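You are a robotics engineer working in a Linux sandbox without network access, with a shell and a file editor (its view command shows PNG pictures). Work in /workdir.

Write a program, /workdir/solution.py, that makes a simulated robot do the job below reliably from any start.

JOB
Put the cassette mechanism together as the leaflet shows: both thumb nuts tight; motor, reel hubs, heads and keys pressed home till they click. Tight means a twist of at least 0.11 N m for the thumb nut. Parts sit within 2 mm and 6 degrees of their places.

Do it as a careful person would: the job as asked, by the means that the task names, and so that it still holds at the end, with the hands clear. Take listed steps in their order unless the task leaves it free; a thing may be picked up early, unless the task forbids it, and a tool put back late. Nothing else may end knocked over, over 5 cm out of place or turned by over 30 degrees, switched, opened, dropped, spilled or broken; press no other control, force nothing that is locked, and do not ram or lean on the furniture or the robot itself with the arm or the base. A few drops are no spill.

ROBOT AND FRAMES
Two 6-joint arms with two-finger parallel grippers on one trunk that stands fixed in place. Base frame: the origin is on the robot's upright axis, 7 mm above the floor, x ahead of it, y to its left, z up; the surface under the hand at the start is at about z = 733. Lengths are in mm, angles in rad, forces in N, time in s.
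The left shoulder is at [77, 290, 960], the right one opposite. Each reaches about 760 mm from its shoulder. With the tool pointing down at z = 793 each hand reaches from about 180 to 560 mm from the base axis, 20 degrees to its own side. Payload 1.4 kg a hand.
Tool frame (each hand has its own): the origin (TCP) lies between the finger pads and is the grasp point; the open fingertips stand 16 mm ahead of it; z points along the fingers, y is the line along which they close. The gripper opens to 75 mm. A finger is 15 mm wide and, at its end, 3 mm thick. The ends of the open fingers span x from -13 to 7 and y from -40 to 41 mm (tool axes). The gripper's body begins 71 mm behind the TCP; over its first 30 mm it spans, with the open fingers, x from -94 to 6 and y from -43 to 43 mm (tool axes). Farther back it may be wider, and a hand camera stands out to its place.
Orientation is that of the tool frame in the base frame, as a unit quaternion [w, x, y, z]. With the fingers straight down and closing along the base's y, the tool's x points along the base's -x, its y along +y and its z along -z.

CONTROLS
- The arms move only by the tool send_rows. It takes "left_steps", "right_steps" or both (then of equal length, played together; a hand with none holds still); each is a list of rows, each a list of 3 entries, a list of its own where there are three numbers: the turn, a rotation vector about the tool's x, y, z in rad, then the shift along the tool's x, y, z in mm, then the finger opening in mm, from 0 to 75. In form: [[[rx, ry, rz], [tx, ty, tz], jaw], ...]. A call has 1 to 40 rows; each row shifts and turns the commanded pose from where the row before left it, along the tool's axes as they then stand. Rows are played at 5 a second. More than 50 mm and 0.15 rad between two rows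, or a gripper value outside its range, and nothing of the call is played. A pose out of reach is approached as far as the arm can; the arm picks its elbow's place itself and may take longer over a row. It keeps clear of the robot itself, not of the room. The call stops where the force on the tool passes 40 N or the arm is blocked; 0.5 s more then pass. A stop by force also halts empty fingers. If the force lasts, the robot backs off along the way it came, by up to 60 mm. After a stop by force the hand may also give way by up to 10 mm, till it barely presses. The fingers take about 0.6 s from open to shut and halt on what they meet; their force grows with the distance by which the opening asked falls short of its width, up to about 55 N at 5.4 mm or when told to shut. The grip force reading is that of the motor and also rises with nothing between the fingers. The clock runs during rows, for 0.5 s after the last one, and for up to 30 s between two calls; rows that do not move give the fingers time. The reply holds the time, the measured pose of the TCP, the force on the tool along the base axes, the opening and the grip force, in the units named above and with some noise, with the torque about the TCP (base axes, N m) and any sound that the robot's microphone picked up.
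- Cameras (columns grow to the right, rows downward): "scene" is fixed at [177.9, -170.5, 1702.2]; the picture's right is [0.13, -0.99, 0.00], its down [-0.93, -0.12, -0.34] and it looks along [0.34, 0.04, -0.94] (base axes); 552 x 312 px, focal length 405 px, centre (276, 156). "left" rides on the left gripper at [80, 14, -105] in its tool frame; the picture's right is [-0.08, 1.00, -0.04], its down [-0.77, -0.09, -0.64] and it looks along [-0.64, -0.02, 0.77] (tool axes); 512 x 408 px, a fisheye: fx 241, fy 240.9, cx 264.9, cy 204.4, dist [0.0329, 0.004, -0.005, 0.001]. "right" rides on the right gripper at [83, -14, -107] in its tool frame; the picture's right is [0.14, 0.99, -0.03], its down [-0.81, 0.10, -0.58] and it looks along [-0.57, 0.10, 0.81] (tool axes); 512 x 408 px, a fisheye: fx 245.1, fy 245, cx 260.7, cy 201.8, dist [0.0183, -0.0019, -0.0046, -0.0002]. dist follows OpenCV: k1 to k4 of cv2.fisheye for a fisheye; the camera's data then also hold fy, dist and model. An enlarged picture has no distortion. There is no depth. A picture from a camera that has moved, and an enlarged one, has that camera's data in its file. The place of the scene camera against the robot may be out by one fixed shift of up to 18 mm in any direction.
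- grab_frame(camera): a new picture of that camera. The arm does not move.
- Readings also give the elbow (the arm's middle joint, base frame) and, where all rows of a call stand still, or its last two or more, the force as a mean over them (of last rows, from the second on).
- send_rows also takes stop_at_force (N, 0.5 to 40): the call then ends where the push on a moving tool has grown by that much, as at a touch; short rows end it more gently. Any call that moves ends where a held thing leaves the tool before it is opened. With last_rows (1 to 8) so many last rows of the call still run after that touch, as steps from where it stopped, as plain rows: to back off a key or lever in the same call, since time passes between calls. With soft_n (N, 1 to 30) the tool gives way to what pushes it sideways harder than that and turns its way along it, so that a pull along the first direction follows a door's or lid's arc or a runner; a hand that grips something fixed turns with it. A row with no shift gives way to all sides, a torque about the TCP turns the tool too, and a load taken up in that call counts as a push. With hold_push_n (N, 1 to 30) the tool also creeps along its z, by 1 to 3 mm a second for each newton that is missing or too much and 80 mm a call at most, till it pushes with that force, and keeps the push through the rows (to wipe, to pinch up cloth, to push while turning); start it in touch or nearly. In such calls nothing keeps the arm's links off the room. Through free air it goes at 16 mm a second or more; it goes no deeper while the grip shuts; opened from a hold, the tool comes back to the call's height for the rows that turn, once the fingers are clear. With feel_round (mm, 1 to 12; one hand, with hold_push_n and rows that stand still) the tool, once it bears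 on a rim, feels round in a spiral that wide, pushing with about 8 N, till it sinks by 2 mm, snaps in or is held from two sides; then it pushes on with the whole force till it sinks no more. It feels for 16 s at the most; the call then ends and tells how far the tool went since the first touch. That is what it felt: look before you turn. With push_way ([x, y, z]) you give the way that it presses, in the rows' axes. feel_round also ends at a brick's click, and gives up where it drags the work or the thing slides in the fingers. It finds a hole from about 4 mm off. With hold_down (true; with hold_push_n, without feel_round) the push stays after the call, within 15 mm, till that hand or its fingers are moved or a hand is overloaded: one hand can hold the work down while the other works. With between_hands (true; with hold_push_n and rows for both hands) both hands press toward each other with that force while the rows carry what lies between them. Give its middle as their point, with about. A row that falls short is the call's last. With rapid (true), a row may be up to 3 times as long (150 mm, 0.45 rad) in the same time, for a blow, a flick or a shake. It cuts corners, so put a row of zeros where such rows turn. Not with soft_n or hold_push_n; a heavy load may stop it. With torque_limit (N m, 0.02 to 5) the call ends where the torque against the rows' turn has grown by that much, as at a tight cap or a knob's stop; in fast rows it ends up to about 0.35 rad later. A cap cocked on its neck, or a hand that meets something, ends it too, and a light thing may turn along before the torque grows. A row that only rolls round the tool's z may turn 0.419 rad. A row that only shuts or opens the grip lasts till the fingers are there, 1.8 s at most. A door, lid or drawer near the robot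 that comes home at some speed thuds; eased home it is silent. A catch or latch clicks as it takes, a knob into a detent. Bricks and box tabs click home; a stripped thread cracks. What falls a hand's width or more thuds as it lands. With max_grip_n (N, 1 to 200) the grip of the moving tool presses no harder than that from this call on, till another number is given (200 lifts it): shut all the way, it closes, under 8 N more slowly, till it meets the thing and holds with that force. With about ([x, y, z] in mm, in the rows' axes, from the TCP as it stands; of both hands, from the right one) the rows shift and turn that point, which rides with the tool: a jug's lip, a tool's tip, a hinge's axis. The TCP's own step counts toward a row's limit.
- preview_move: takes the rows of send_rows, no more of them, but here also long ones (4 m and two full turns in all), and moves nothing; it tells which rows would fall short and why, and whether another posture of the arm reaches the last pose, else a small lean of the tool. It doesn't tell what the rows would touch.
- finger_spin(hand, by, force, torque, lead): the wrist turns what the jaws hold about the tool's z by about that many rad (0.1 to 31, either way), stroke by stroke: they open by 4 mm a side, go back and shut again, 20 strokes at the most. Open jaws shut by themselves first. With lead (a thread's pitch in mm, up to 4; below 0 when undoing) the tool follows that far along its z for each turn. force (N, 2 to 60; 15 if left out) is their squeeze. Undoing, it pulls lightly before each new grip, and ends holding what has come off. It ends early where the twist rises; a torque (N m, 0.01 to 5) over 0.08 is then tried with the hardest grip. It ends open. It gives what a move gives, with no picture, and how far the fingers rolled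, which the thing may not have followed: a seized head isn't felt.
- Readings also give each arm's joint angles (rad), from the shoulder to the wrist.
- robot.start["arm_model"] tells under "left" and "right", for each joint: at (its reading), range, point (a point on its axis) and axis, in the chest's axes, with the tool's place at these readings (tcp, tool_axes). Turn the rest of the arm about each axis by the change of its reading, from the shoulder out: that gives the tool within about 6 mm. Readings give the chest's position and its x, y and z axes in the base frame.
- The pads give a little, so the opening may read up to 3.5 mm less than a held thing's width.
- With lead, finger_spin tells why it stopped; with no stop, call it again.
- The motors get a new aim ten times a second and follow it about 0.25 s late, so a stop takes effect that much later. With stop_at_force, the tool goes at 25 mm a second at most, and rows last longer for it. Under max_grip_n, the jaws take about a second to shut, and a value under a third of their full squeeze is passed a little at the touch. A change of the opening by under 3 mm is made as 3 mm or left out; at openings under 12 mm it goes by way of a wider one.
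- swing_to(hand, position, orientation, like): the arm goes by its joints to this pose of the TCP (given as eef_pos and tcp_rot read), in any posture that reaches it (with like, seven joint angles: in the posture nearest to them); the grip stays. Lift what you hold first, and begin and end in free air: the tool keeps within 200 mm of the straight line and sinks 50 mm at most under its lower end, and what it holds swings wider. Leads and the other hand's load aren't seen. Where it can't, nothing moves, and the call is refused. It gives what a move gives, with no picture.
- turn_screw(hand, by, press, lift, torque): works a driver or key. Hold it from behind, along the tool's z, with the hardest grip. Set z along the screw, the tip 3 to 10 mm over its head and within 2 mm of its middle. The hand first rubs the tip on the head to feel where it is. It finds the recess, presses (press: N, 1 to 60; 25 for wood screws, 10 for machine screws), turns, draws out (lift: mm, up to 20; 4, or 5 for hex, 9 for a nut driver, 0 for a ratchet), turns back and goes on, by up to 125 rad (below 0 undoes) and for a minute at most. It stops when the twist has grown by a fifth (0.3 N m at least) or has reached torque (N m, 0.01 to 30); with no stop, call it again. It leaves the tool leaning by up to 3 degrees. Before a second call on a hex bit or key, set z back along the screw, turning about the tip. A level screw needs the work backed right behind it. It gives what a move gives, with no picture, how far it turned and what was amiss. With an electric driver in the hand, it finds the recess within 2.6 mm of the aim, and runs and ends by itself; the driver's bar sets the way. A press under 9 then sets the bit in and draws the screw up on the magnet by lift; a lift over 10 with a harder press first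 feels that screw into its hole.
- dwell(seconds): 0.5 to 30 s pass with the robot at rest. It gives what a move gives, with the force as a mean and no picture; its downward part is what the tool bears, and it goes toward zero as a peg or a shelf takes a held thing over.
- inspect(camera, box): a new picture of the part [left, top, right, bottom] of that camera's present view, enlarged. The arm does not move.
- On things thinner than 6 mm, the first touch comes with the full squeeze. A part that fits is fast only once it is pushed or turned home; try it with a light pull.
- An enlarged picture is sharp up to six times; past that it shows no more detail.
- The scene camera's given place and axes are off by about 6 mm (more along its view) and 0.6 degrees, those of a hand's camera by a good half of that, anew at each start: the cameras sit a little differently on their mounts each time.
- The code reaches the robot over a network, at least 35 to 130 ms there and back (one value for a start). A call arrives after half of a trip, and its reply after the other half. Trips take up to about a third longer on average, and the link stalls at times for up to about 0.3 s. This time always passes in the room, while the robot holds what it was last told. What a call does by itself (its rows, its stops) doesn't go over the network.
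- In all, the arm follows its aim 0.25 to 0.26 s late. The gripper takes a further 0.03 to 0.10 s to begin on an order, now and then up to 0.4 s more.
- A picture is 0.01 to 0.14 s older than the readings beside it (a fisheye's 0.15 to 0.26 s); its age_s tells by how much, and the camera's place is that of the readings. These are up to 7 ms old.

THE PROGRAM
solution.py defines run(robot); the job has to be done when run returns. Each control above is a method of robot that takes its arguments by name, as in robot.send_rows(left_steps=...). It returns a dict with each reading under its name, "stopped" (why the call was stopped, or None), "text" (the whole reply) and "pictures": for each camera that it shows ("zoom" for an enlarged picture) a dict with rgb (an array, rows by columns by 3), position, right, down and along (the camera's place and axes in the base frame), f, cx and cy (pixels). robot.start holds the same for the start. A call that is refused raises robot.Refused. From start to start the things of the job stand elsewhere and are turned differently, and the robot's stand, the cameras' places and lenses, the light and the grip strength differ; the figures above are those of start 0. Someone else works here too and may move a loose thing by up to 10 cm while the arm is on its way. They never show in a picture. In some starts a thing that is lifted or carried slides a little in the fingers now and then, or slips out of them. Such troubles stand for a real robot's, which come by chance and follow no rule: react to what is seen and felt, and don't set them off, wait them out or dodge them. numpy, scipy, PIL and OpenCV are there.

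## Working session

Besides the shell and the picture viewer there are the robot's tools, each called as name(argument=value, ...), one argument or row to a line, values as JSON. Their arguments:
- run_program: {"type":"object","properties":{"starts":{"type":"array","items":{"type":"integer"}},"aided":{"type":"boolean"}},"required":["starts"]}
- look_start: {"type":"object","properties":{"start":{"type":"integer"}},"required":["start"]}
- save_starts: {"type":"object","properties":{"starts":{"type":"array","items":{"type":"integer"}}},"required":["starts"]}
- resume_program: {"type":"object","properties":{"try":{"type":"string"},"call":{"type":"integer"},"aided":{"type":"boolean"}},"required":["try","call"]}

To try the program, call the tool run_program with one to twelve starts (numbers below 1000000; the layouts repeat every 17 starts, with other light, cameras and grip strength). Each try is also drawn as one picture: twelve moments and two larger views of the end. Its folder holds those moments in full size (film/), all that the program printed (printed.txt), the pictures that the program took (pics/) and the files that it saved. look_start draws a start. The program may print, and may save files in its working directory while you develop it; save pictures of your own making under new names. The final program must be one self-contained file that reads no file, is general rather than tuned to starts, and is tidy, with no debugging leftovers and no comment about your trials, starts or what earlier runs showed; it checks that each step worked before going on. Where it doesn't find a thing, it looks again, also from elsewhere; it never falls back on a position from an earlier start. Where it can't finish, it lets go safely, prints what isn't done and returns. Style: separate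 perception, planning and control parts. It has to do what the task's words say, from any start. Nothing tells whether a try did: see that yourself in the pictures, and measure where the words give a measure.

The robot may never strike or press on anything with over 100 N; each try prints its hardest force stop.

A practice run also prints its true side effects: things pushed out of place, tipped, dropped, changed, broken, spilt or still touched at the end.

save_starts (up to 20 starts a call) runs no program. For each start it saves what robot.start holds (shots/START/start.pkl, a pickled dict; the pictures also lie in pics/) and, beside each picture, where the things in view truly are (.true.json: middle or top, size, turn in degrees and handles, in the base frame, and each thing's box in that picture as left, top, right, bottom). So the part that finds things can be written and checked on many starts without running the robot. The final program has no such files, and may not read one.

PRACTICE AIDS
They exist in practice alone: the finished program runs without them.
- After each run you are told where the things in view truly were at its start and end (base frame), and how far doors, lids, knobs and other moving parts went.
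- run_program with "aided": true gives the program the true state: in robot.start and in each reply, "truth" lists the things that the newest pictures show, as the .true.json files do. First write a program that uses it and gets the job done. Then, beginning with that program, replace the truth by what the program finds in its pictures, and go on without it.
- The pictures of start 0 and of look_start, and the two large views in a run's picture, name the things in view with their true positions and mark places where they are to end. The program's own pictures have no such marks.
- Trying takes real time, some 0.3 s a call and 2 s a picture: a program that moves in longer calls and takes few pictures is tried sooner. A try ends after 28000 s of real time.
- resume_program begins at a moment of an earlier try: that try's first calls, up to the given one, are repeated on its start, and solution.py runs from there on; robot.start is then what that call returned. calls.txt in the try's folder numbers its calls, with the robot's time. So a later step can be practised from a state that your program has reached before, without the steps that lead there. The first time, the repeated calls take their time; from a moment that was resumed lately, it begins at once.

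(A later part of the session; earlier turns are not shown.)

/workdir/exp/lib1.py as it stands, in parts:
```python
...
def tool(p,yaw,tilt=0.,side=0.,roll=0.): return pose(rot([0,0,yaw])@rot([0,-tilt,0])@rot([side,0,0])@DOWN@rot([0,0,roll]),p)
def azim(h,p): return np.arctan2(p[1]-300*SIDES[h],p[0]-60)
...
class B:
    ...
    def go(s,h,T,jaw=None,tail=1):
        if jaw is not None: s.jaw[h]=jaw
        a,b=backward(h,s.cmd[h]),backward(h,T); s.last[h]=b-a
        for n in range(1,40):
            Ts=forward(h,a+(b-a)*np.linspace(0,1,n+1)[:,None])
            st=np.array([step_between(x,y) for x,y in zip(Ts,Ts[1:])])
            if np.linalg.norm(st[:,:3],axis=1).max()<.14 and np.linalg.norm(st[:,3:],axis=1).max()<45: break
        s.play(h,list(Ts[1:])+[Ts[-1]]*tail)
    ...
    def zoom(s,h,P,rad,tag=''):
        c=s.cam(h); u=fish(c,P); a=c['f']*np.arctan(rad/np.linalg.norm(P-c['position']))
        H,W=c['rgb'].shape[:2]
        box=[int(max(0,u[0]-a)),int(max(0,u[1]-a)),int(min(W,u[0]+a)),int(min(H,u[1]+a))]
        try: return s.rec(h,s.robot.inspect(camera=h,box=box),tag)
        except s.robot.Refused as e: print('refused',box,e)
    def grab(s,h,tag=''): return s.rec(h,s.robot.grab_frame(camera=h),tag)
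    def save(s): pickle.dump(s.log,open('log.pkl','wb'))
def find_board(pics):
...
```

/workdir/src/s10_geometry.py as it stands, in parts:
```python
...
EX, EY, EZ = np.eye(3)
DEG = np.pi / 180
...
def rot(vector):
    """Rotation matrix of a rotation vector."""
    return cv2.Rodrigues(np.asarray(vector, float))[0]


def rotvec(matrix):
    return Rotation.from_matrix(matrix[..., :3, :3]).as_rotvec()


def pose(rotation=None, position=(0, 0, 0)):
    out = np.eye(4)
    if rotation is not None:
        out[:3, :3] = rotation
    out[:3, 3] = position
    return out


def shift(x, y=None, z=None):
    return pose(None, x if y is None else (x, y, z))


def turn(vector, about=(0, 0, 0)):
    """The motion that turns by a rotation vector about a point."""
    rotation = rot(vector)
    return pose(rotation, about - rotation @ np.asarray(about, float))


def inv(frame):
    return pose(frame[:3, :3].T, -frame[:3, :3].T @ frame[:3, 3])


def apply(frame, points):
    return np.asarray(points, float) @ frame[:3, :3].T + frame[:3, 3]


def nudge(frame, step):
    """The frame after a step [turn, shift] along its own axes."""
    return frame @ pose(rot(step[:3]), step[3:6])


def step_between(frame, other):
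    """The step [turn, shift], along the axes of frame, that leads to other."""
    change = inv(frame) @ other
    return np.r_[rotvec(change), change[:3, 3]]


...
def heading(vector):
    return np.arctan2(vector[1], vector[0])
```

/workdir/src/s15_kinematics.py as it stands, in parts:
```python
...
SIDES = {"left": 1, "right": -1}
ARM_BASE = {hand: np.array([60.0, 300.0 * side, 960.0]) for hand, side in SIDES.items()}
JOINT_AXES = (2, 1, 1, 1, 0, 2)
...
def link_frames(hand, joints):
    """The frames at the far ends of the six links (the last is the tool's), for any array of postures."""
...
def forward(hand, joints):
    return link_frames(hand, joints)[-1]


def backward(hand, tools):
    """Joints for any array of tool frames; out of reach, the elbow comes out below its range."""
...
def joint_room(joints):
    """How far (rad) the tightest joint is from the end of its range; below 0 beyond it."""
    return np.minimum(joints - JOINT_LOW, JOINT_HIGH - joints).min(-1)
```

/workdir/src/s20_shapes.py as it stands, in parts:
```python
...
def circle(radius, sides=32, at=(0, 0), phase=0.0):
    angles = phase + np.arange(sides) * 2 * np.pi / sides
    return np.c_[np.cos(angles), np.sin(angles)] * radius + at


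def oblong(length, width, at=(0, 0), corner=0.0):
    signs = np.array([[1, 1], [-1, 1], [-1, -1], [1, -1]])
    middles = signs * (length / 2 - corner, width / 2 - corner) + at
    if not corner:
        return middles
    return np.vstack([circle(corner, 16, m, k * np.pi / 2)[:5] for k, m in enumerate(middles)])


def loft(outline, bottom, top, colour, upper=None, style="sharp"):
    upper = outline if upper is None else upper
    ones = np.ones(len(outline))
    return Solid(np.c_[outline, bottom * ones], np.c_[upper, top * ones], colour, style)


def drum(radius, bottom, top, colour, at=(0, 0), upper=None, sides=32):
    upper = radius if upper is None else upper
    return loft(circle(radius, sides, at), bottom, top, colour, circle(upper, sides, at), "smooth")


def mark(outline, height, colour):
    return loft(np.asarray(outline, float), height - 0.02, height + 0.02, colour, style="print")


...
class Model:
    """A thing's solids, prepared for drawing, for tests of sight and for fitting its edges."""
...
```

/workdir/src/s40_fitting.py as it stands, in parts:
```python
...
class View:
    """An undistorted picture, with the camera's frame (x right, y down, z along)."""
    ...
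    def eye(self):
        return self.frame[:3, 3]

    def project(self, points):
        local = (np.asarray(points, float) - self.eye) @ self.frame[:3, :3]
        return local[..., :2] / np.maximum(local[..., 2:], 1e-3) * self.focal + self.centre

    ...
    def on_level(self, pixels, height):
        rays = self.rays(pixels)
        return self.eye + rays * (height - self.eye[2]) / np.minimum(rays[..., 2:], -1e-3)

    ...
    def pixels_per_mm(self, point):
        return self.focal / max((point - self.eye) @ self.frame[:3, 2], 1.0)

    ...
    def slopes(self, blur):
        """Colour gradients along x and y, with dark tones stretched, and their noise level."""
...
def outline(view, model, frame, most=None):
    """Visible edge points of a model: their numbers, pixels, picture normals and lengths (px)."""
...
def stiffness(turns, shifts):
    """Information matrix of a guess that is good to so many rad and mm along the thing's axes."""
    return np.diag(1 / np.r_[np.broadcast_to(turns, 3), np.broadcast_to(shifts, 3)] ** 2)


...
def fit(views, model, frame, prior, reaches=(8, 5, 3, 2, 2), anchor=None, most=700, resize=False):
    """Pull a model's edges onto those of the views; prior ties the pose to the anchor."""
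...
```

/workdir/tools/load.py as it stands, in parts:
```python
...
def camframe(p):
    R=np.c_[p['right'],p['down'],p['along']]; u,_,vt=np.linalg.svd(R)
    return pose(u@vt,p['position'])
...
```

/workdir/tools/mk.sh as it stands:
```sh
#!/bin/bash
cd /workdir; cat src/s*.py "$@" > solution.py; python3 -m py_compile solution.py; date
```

View /tmp/m.png

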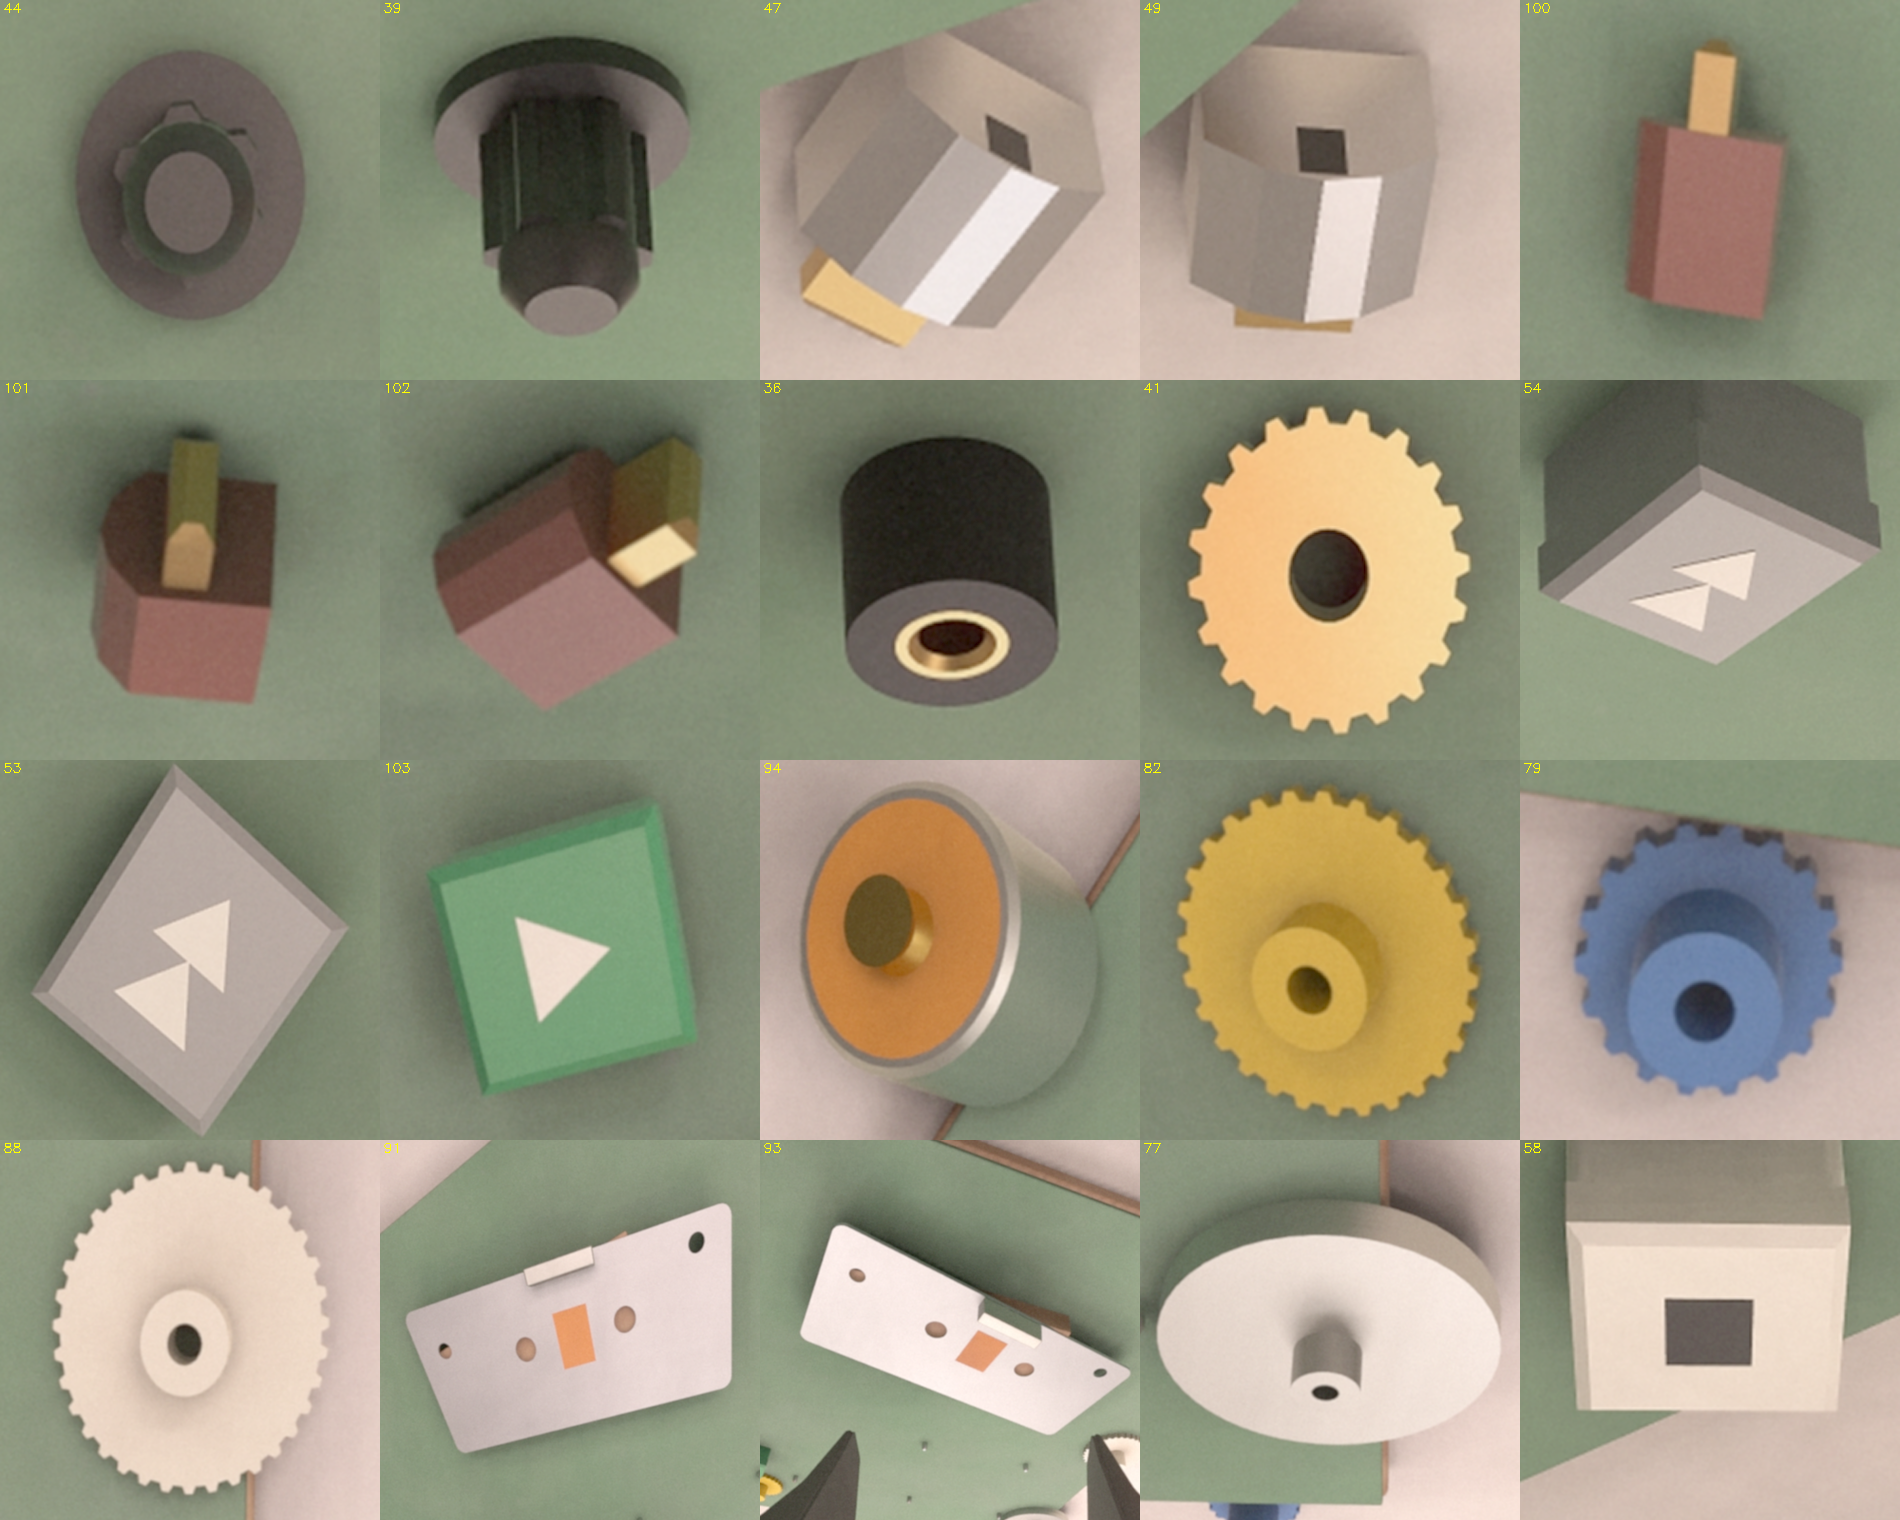

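```bash
cd /workdir && cat > /tmp/a.py <<'E'
import json,glob,numpy as np,collections
from scipy.optimize import linprog
S=collections.defaultdict(dict)
for i in range(37):
    for f in glob.glob(f'shots/{i}/pics/*.true.json'):
        for t in json.load(open(f))['things']:
            for k in range(3): S[(t['name'] if 'key' not in t['name'] else 'key',k)][i%17]=t['size'][k]
K=[k for k in S if 'board' not in k[0]]; n=len(K); A=[];b=[]
for j,k in enumerate(K):
    for i,v in S[k].items():
        r=np.zeros(n+17); r[j]=1; r[n+i]=1; A+=[r,-r]; b+=[np.log(v+.505),-np.log(v-.505)]
bd=[(None,None)]*(n+17); bd[n+8]=(np.log(1.074),)*2
o=[]
for j in range(n+17):
    c=np.zeros(n+17); c[j]=1; lo=linprog(c,A,b,bounds=bd); hi=linprog(-c,A,b,bounds=bd)
    o.append(f"{K[j] if j<n else j-n} {np.exp(lo.fun):.3f}-{np.exp(-hi.fun):.3f}" if lo.success else 'inf')
print('; '.join(o))
E
python3 /tmp/a.py
cat > exp/e4.py <<'E'
def run(robot):
    b=B(robot); rng=np.random.default_rng(1)
    home={h:tool([330,330*SIDES[h],1040.],-0.35*SIDES[h],0.45) for h in SIDES}
    for h in SIDES: b.go(h,home[h])
    x,y,a=find_board([b.grab(h,'wide') for h in SIDES]); b.grab('scene','wide')
    C=np.array([x,y,750]); b.log[0]['board']=(x,y,a); b.log[0]['mount']=b.mount
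    tr={}
    for dx in (-120,120):
        for dy in (-330,-110,110,330):
            P=C+rot([0,0,a*DEG])@[dx,dy,0]; h='left' if P[1]>0 else 'right'
            b.zoom(h,P,150,'tile')
            for t in b.log[-1]['truth']: tr[(t['name'],tuple(np.round(np.array(t['centre'])/1)))]=t
    b.log[0]['all']=list(tr.values())
    def views(h,c,num,tag,rad,lo,hi,zmin):
        P=[]
        for k in range(6000):
            T=tool(c,azim(h,c),rng.uniform(-.2,.9),rng.uniform(-.7,.7),rng.uniform(-1.9,1.9))
            T[:3,3]=c-T[:3,:3]@np.array([rng.uniform(0,70),0,rng.uniform(lo,hi)])
            cam=(T@b.mount[h])[:3,3]; body=apply(T,[-94,0,-71])
            far=max((np.array([T[:3,3],cam,body])-C)@rot([0,0,a*DEG])[:,0])
            if joint_room(backward(h,T))<.06 or min(T[2,3],cam[2],body[2])<zmin or min(cam[0],body[0],T[0,3])<270 or far>190: continue
            P.append(T)
            if len(P)>=num: break
        j0=backward(h,b.cmd[h])[5]
        for T in sorted(P,key=lambda T:backward(h,T)[5]*(-1 if j0>0 else 1)):
            b.go(h,T); b.zoom(h,c,rad,tag); b.log[-1]['at']=c
    for h in SIDES:
        views(h,C,8,'chassis',125,70,250,850)
        for t in sorted(tr.values(),key=lambda t:t['centre'][1]):
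            c=np.array(t['centre'])
            if (c[1]>0)!=(h=='left') or t['size'][0]>150: continue
            views(h,c,6,t['name'],max(32,t['size'][0]*.5+20),50,110,835)
        b.go(h,home[h])
    b.save(); print([t for t in tr.values() if t['size'][0]>150])
E
tools/mk.sh exp/lib1.py exp/e4.py
```

```text
('flywheel', 0) 49.809-50.210; ('flywheel', 1) 49.809-50.210; ('flywheel', 2) 12.007-12.310; ('idler gear', 0) 17.773-18.161; ('idler gear', 1) 17.773-18.161; ('idler gear', 2) 12.007-12.310; ('cam gear', 0) 27.005-27.389; ('cam gear', 1) 27.005-27.389; ('cam gear', 2) 12.007-12.310; ('reel gear', 0) 32.368-32.982; ('reel gear', 1) 32.368-32.982; ('reel gear', 2) 12.007-12.310; ('deck plate', 0) 119.642-120.582; ('deck plate', 1) 53.534-53.964; ('deck plate', 2) 9.124-9.357; ('pinch roller', 0) 12.865-13.132; ('pinch roller', 1) 12.272-12.411; ('pinch roller', 2) 10.085-10.341; ('drive motor', 0) 27.463-28.060; ('drive motor', 1) 27.463-28.060; ('drive motor', 2) 26.532-27.075; ('thumb nut', 0) 17.631-17.994; ('thumb nut', 1) 17.631-17.994; ('thumb nut', 2) 10.958-11.188; ('reel hub', 0) 15.478-15.859; ('reel hub', 1) 15.478-15.859; ('reel hub', 2) 13.751-14.049; ('play head', 0) 13.751-14.049; ('play head', 1) 10.958-11.188; ('play head', 2) 16.416-16.820; ('erase head', 0) 9.124-9.357; ('erase head', 1) 10.958-11.188; ('erase head', 2) 16.416-16.820; ('key', 0) 20.213-20.520; ('key', 1) 18.293-18.667; ('key', 2) 12.865-13.132; 0 0.999-1.014; 1 1.010-1.024; 2 0.999-1.014; 3 0.999-1.014; 4 1.066-1.074; 5 1.057-1.074; 6 1.032-1.049; 7 1.008-1.018; 8 1.074-1.074; 9 1.016-1.032; 10 1.041-1.054; 11 0.999-1.014; 12 0.991-1.007; 13 1.008-1.018; 14 1.049-1.066; 15 1.028-1.041; 16 1.049-1.066
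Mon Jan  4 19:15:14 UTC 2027
```

run_program(
  starts=[8,12,6],
  aided=true,
)

```text
start 8: the program ran to its end; ended at 249 s after 239 calls; force stops 0; side effects: none; picture: runs/009_start8/film.png
truly, at the start (base frame, mm): flywheel middle [611.0, -2.0, 755.0], turned -129.0 degrees; idler gear middle [416.0, -450.0, 755.0], turned 130.0 degrees; cam gear middle [600.0, 210.0, 755.0], turned -63.0 degrees; reel gear middle [477.0, 38.0, 755.0], turned -78.0 degrees; reel gear middle [607.0, 139.0, 755.0], turned 150.0 degrees; deck plate middle [424.0, 136.0, 763.0], turned -101.0 degrees; pinch roller middle [338.0, -154.0, 754.0], turned -111.0 degrees; drive motor middle [358.0, 189.0, 758.0], turned 48.0 degrees; thumb nut middle [523.0, 57.0, 754.0], turned 96.0 degrees; reel hub middle [393.0, -105.0, 756.0], turned -71.0 degrees; thumb nut middle [418.0, 12.0, 754.0], turned 107.0 degrees; reel hub middle [480.0, -486.0, 747.0], turned 101.0 degrees; play head middle [563.0, -316.0, 754.0], turned 157.0 degrees; erase head middle [401.0, -273.0, 753.0], turned -160.0 degrees; record key cap middle [502.0, -390.0, 755.0], turned -177.0 degrees; wind key cap middle [494.0, -324.0, 755.0], turned -88.0 degrees
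truly, at the end (base frame, mm): flywheel middle [611.0, -2.0, 755.0], turned -129.0 degrees; idler gear middle [416.0, -450.0, 755.0], turned 130.0 degrees; cam gear middle [600.0, 210.0, 755.0], turned -63.0 degrees; reel gear middle [477.0, 38.0, 755.0], turned -78.0 degrees; reel gear middle [607.0, 139.0, 755.0], turned 150.0 degrees; deck plate middle [424.0, 136.0, 763.0], turned -101.0 degrees; pinch roller middle [338.0, -154.0, 754.0], turned -111.0 degrees; drive motor middle [358.0, 189.0, 758.0], turned 48.0 degrees; thumb nut middle [523.0, 57.0, 754.0], turned 96.0 degrees; reel hub middle [393.0, -105.0, 756.0], turned -71.0 degrees; thumb nut middle [418.0, 12.0, 754.0], turned 107.0 degrees; reel hub middle [480.0, -486.0, 747.0], turned 101.0 degrees; play head middle [563.0, -316.0, 754.0], turned 157.0 degrees; erase head middle [401.0, -273.0, 753.0], turned -160.0 degrees; record key cap middle [502.0, -390.0, 755.0], turned -177.0 degrees; wind key cap middle [494.0, -324.0, 755.0], turned -88.0 degrees
[]

start 12: the program ran to its end; ended at 248 s after 239 calls; force stops 0; side effects: none; picture: runs/009_start12/film.png
truly, at the start (base frame, mm): flywheel middle [263.0, -13.0, 758.0], turned 39.0 degrees; idler gear middle [280.0, -84.0, 758.0], turned -42.0 degrees; cam gear middle [524.0, 163.0, 758.0], turned -130.0 degrees; reel gear middle [522.0, 102.0, 758.0], turned -143.0 degrees; reel gear middle [438.0, 227.0, 749.0], turned -44.0 degrees; deck plate middle [324.0, 87.0, 765.0], turned 85.0 degrees; drive motor middle [261.0, -208.0, 765.0], turned 81.0 degrees; thumb nut middle [489.0, -3.0, 757.0], turned 175.0 degrees; reel hub middle [460.0, -320.0, 758.0], turned -19.0 degrees; thumb nut middle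 [473.0, -508.0, 749.0], turned 65.0 degrees; reel hub middle [513.0, -401.0, 750.0], turned -56.0 degrees; play head middle [253.0, -493.0, 749.0], turned -167.0 degrees; erase head middle [290.0, -489.0, 748.0], turned -168.0 degrees; record key cap middle [308.0, -161.0, 758.0], turned 66.0 degrees; wind key cap middle [499.0, -322.0, 758.0], turned 161.0 degrees; play key cap middle [285.0, -277.0, 758.0], turned 156.0 degrees
truly, at the end (base frame, mm): flywheel middle [263.0, -13.0, 758.0], turned 39.0 degrees; idler gear middle [280.0, -84.0, 758.0], turned -42.0 degrees; cam gear middle [524.0, 163.0, 758.0], turned -130.0 degrees; reel gear middle [522.0, 102.0, 758.0], turned -143.0 degrees; reel gear middle [438.0, 227.0, 749.0], turned -44.0 degrees; deck plate middle [324.0, 87.0, 765.0], turned 85.0 degrees; pinch roller middle [533.0, -239.0, 748.0], turned -125.0 degrees; drive motor middle [261.0, -208.0, 765.0], turned 81.0 degrees; thumb nut middle [489.0, -3.0, 757.0], turned 175.0 degrees; reel hub middle [460.0, -320.0, 758.0], turned -19.0 degrees; thumb nut middle [473.0, -508.0, 749.0], turned 65.0 degrees; reel hub middle [513.0, -401.0, 750.0], turned -56.0 degrees; play head middle [253.0, -493.0, 749.0], turned -167.0 degrees; erase head middle [290.0, -489.0, 748.0], turned -168.0 degrees; record key cap middle [308.0, -161.0, 758.0], turned 66.0 degrees; wind key cap middle [499.0, -322.0, 758.0], turned 161.0 degrees
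[]

start 6: the program ran to its end; ended at 259 s after 251 calls; force stops 0; side effects: none; picture: runs/009_start6/film.png
truly, at the start (base frame, mm): flywheel middle [410.0, 357.0, 759.0], turned -14.0 degrees; idler gear middle [586.0, 84.0, 762.0], turned -175.0 degrees; cam gear middle [348.0, 45.0, 762.0], turned 35.0 degrees; reel gear middle [437.0, 179.0, 762.0], turned -33.0 degrees; reel gear middle [487.0, 352.0, 762.0], turned -121.0 degrees; deck plate middle [339.0, 205.0, 770.0], turned 173.0 degrees; pinch roller middle [407.0, -102.0, 761.0], turned 10.0 degrees; drive motor middle [550.0, 362.0, 765.0], turned -21.0 degrees; thumb nut middle [503.0, -139.0, 762.0], turned 157.0 degrees; reel hub middle [586.0, -230.0, 763.0], turned -14.0 degrees; thumb nut middle [335.0, 304.0, 762.0], turned 158.0 degrees; reel hub middle [366.0, -164.0, 763.0], turned -62.0 degrees; play head middle [650.0, -332.0, 756.0], turned -43.0 degrees; record key cap middle [596.0, -282.0, 763.0], turned 153.0 degrees; wind key cap middle [402.0, -295.0, 763.0], turned 137.0 degrees; play key cap middle [555.0, -176.0, 763.0], turned -179.0 degrees
truly, at the end (base frame, mm): flywheel middle [410.0, 357.0, 759.0], turned -14.0 degrees; idler gear middle [586.0, 84.0, 762.0], turned -175.0 degrees; cam gear middle [348.0, 45.0, 762.0], turned 35.0 degrees; reel gear middle [437.0, 179.0, 762.0], turned -33.0 degrees; reel gear middle [487.0, 352.0, 762.0], turned -121.0 degrees; deck plate middle [339.0, 205.0, 770.0], turned 173.0 degrees; pinch roller middle [407.0, -102.0, 761.0], turned 10.0 degrees; drive motor middle [550.0, 362.0, 765.0], turned -21.0 degrees; thumb nut middle [503.0, -139.0, 762.0], turned 157.0 degrees; reel hub middle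 [586.0, -230.0, 763.0], turned -14.0 degrees; thumb nut middle [335.0, 304.0, 762.0], turned 158.0 degrees; reel hub middle [366.0, -164.0, 763.0], turned -62.0 degrees; play head middle [650.0, -332.0, 756.0], turned -43.0 degrees; erase head middle [598.0, -44.0, 761.0], turned -48.0 degrees; record key cap middle [596.0, -282.0, 763.0], turned 153.0 degrees; wind key cap middle [402.0, -295.0, 763.0], turned 137.0 degrees
[]
```

```bash
cd /workdir
cat > src/s30_things.py <<'E'
# =====================================================================================
# THE THINGS OF THE JOB, at full size. Chassis axes: x right, y to the back, z up, from the
# plate's top between the reel spindles. A part's origin is the middle of the face it sits on.
# =====================================================================================

SPINDLES = [(-21.25, 0), (21.25, 0)]
POSTS = [(-56, 8), (50, 16)]
CAM_PIN, IDLER_PIN, FLYWHEEL_PIN, ROLLER_PIN = (-42.05, -26.5), (48.3, -9.9), (80.05, -30.45), (30, -52)
MOTOR_RING = (91.75, 19.8)
HEAD_SLOTS = [(-30, -52), (0, -52)]
KEY_STEMS = [(-46 + 28 * k, -86) for k in range(4)]
CHASSIS_MIDDLE = np.array([19.9, -28.8, 0])


def pin(at, bottom, top, radius=2.0, colour="steel"):
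    return [drum(radius, bottom, top - 1.6, colour, at, sides=16),
            drum(radius, top - 1.6, top, colour, at, radius - 1, sides=16)]


def blade(at, bottom, top, colour):
    return [loft(oblong(7.9, 2.8, at), bottom, top - 1.5, colour),
            loft(oblong(7.9, 2.8, at), top - 1.5, top, colour, oblong(7.4, 1.4, at))]


def chassis_solids():
    solids = [loft(oblong(192, 140.5, CHASSIS_MIDDLE[:2]), -5.4, -0.5, "black"),
              loft(oblong(84.2, 19.3, (0, -52.5), 2.4), 0, 8.1, "steel", style="smooth"),
              drum(17.6, 0, 7, "black", MOTOR_RING, sides=48), mark(circle(15.4, 48, MOTOR_RING), 7, "black")]
    solids += [mark(oblong(8.4, 3.2, at), 8.1, "black") for at in HEAD_SLOTS]
    for at in KEY_STEMS:
        solids += [loft(oblong(14, 14, at), 0, 3, "steel")] + blade(at, 3, 11.45, "steel")
    for at in SPINDLES:
        solids += pin(at, 0, 27.3)
    for at in (CAM_PIN, IDLER_PIN, FLYWHEEL_PIN):
        solids += pin(at, 0, 13.6)
    for at in POSTS:
        solids += [loft(circle(4.55, 6, at, np.pi / 6), 0, 14.75, "brass")] + pin(at, 14.75, 25.9, 2.35, "brass")
    return solids + pin(ROLLER_PIN, 8.1, 20.3)


E
cat > src/s45_calibration.py <<'E'
# =====================================================================================
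# PERCEPTION: where the hands truly are
# =====================================================================================

# What the motors tell of an arm: its joints, and the side (-1..1) of its play that each lies on.
Posture = namedtuple("Posture", "joints play")
Sighting = namedtuple("Sighting", "hand posture seen")  # seen: the chassis, at unit scale, from the camera


def gravity_torques(hand, joints):
    """Rough torques (N m) of the arm's own weight on its joints."""
    frames = link_frames(hand, joints)
    pivots = [ARM_BASE[hand]] + [frame[..., :3, 3] for frame in frames[:5]]
    middles = [(a + b) / 2 for a, b in zip(pivots, pivots[1:])] + [(frames[5] @ (-40, 0, -105, 1))[..., :3]]
    weights = 0.00981 * np.array([0, 1.5, 1.0, 0.45, 0.4, 0.7])
    torques = []
    for k, axis in enumerate(JOINT_AXES):
        lever = sum(w * (middle - pivots[k]) for w, middle in zip(weights[k:], middles[k:]))
        torques.append(lever[..., 0] * frames[k][..., 1, axis] - lever[..., 1] * frames[k][..., 0, axis])
    return np.stack(torques, -1)


class Calibration:
    """The arms' errors, the cameras' seats, and the chassis' place and scale, from sightings of it."""

    # Rows: joint offsets, sag for each N m, play (all in degrees), the camera's seat (degrees, mm).
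    UNITS = np.array([[DEG] * 6] * 3 + [[DEG] * 3 + [1] * 3])
    USUAL = UNITS * [[0] * 6, [0, 0.06, 0.04, 0.5, 1.1, 0], [-0.12, -0.03, 0, -0.01, -0.03, -0.05], [0] * 6]
    SPREAD = UNITS * [[1, 0.7, 0.7, 2.5, 2.5, 3.5], [1e-3, 0.05, 0.08, 0.4, 0.4, 0.1],
                      [0.04, 0.02, 0.02, 0.02, 0.02, 0.02], [0.25] * 3 + [4] * 3]

    def __init__(self, mounts):
        self.given_mounts = mounts
        self.errors = {hand: self.USUAL.copy() for hand in SIDES}
        self.chassis, self.scale = np.eye(4), 0.96
        self.sightings = []
        self.finger_fits = {}

    def mount(self, hand):
        """The camera's frame in the tool's."""
        return nudge(self.given_mounts[hand], self.errors[hand][3])

    def true_joints(self, hand, posture):
        offsets, sag, play = self.errors[hand][:3]
        return posture.joints + offsets + sag * gravity_torques(hand, posture.joints) + play * posture.play

    def tool(self, hand, posture):
        return forward(hand, self.true_joints(hand, posture))

    def motor_joints(self, hand, tools):
        """What the motors read when the tool truly is at these frames."""
        wanted = backward(hand, tools)
        return 2 * wanted - self.true_joints(hand, Posture(wanted, 0.0))

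    def add(self, hand, posture, seen):
        self.sightings.append(Sighting(hand, posture, pose(seen[:3, :3], seen[:3, 3] / self.scale)))

    def solve(self):
        stacks = {}
        for hand in SIDES:
            own = [s for s in self.sightings if s.hand == hand]
            if own:
                stacks[hand] = (Posture(*np.swapaxes([s.posture for s in own], 0, 1)), np.array([s.seen for s in own]))

        def misfit(x):
            self.chassis, self.scale = pose(rot(x[3] * DEG * EZ), x[:3]), x[4] / 100
            self.errors = dict(zip(SIDES, self.USUAL + self.SPREAD * x[5:].reshape(2, 4, 6)))
            terms = [x[5:], [(self.scale - 0.96) / 0.05]]
            for hand, (postures, seen) in stacks.items():
                seen = seen.copy()
                seen[:, :3, 3] *= self.scale
                off = shift(-CHASSIS_MIDDLE) @ inv(self.chassis) @ self.tool(hand, postures) @ self.mount(hand)
                off = off @ seen @ shift(CHASSIS_MIDDLE)
                doubt = 0.3 + np.linalg.norm(seen[:, :3, 3], axis=1, keepdims=True) / 1000
                scaled = np.c_[rotvec(off) / 0.007 / doubt, off[:, :3, 3] / doubt].ravel()
                terms.append(scaled / (1 + (scaled / 3) ** 2) ** 0.3)
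            for hand, (seen, root) in self.finger_fits.items():
                terms.append(root @ step_between(seen, inv(self.mount(hand))))
            return np.concatenate(terms)

        start = np.r_[self.chassis[:3, 3], heading(self.chassis[:3, 0]) / DEG, self.scale * 100,
                      np.ravel([(self.errors[hand] - self.USUAL) / self.SPREAD for hand in SIDES])]
        misfit(least_squares(misfit, start, method="lm", ftol=1e-4, x_scale=1.0).x)


E
cat >> src/s40_fitting.py <<'E'
class EdgeMap:
    """Coarse maps of edges by direction around a point, for trying many poses quickly."""

    DIRECTIONS, SIZE = 12, 192

    def __init__(self, view, point, cell):
        self.view = view
        self.pitch = max(1.0, cell * view.pixels_per_mm(point))
        self.corner = view.project(point) - self.pitch * self.SIZE / 2
        across, down, noise = view.slopes(0.9 if self.pitch < 2.5 else 1.6)
        xx, xy, yy = (across * across).sum(2), (across * down).sum(2), (down * down).sum(2)
        strength = (xx + yy) / (xx + yy + 30 * noise ** 2)
        grow = np.ones((int(self.pitch * 1.5) | 1,) * 2, np.uint8)
        grid = np.c_[np.eye(2) * self.pitch, self.corner]
        maps = []
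        for angle in np.arange(self.DIRECTIONS) * np.pi / self.DIRECTIONS:
            c, s = float(np.cos(angle)), float(np.sin(angle))
            share = (c * c * xx + 2 * c * s * xy + s * s * yy) / (xx + yy + 1e-6)
            coarse = cv2.warpAffine(cv2.dilate(strength * cv2.pow(share, 6), grow), grid, (self.SIZE,) * 2,
                                    flags=cv2.WARP_INVERSE_MAP | cv2.INTER_LINEAR)
            maps.append(cv2.GaussianBlur(coarse, (0, 0), 0.8))
        self.maps = np.array(maps)
        self.maps -= 0.5 * self.maps.mean(0)

    def place(self, model, frame, span):
        """The best level shift of a model by up to span cells: (score, shifted frame)."""
        _, pixels, normals, lengths = outline(self.view, model, frame, 260)
        cells = np.round((pixels - self.corner) / self.pitch).astype(int) - span
        usable = ((cells >= 0) & (cells < self.SIZE - 2 * span)).all(1)
        if usable.sum() < 15:
            return -1.0, frame
        direction = np.round(heading(normals.T) / np.pi * self.DIRECTIONS).astype(int) % self.DIRECTIONS
        windows = np.lib.stride_tricks.sliding_window_view(self.maps, (2 * span + 1,) * 2, (1, 2))
        weights = (lengths[usable] / lengths.sum()).astype(np.float32)
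        scores = np.tensordot(weights, windows[direction[usable], cells[usable, 1], cells[usable, 0]], 1)
        row, column = np.unravel_index(scores.argmax(), scores.shape)
        middle = apply(frame, model.middle)
        aim = self.view.project(middle) + self.pitch * np.array([column - span, row - span])
        return scores.max(), shift(self.view.on_level(aim, middle[2]) - middle) @ frame

    def best(self, model, frames, span, count):
        placed = sorted((self.place(model, frame, span) for frame in frames), key=lambda p: -p[0])
        return placed[:count]


E
cat > exp/prep.py <<'E'
exec(open('tools/load.py').read())
CH=Model(chassis_solids(),1.5)
def prep(path):
    L=pickle.load(open(path+'/log.pkl','rb')); mount=L[0]['mount']; x,y,a=L[0]['board']
    cal=Calibration(mount); cal.chassis=pose(rot([0,0,(a-90)*DEG]),[x,y,750])@shift(-CHASSIS_MIDDLE)
    for e in L:
        if e['hand']!='scene': e['post']=Posture(backward(e['hand'],camframe(e['pic'])@inv(mount[e['hand']])),np.tanh(e['last']/.02))
    vw=lambda e: View(e['pic'],cal.tool(e['hand'],e['post'])@cal.mount(e['hand']))
    sup=[]
    for e in L:
        if e['tag']!='chassis' or e['hand']=='scene': continue
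        v=vw(e); m=CH.scaled(cal.scale)
        f=fit([v],m,cal.chassis,stiffness(.03,10),(15,10,7,5,3,2,2))
        if f.support<.6:
            em=EdgeMap(v,apply(cal.chassis,CHASSIS_MIDDLE),2.5)
            hyp=[cal.chassis@turn(d*DEG*EZ,CHASSIS_MIDDLE)@shift(0,0,z) for d in range(-12,13,3) for z in (-24,-12,0,12,24)]
            f=max([f]+[fit([v],m,T,stiffness(.05,15),(12,10,7,5,3,2,2)) for _,T in em.best(m,hyp,22,4)],key=lambda f:f.support)
        sup.append(int(f.support*100))
        if f.support>.5: cal.add(e['hand'],e['post'],inv(v.frame)@f.frame); cal.solve()
    print(path,sorted(sup)[:5],cal.chassis[:3,3],round(cal.scale,4))
    for e in L: e['frame']=vw(e).frame if e['hand']!='scene' else camframe(e['pic'])
    L[0]['cal']=dict(chassis=cal.chassis,scale=cal.scale,mount={h:cal.mount(h) for h in SIDES},errors=cal.errors)
    os.makedirs('data',exist_ok=True); 
    for e in L: e['post']=tuple(e.get('post',()))
    pickle.dump(L,open('data/'+path.split('/')[1]+'.pkl','wb'))
for p in sys.argv[1:]:
    t=time.time(); prep(p); print(round(time.time()-t,1))
E
(python3 exp/prep.py runs/009_* > /tmp/o1 2>&1 &) ; python3 exp/prep.py runs/008_*; cat /tmp/o1
```

```text
runs/008_start0 [60, 68, 69, 69, 71] [551.44 -94.5  747.6 ] 0.9372
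11.5
runs/008_start12 [15, 22, 27, 30, 66] [ 429.66 -131.26  757.8 ] 0.9273
10.7
runs/008_start16 [32, 59, 63, 64, 64] [547.22  58.9  744.38] 0.9845
11.0
runs/008_start8 [25, 63, 64, 65, 69] [ 513.11 -104.21  755.83] 0.9965
10.2
runs/008_start9 [61, 71, 72, 73, 73] [417.74 113.81 746.06] 0.9453
9.2
runs/009_start12 [27, 72, 75, 76, 77] [ 429.89 -132.1   756.96] 0.9286
5.2
runs/009_start6 [69, 71, 73, 74, 75] [517.79  27.03 757.49] 0.9606
3.8
runs/009_start8 [15, 15, 17, 19, 22] [ 508.26 -101.    757.16] 0.9855
4.5
```

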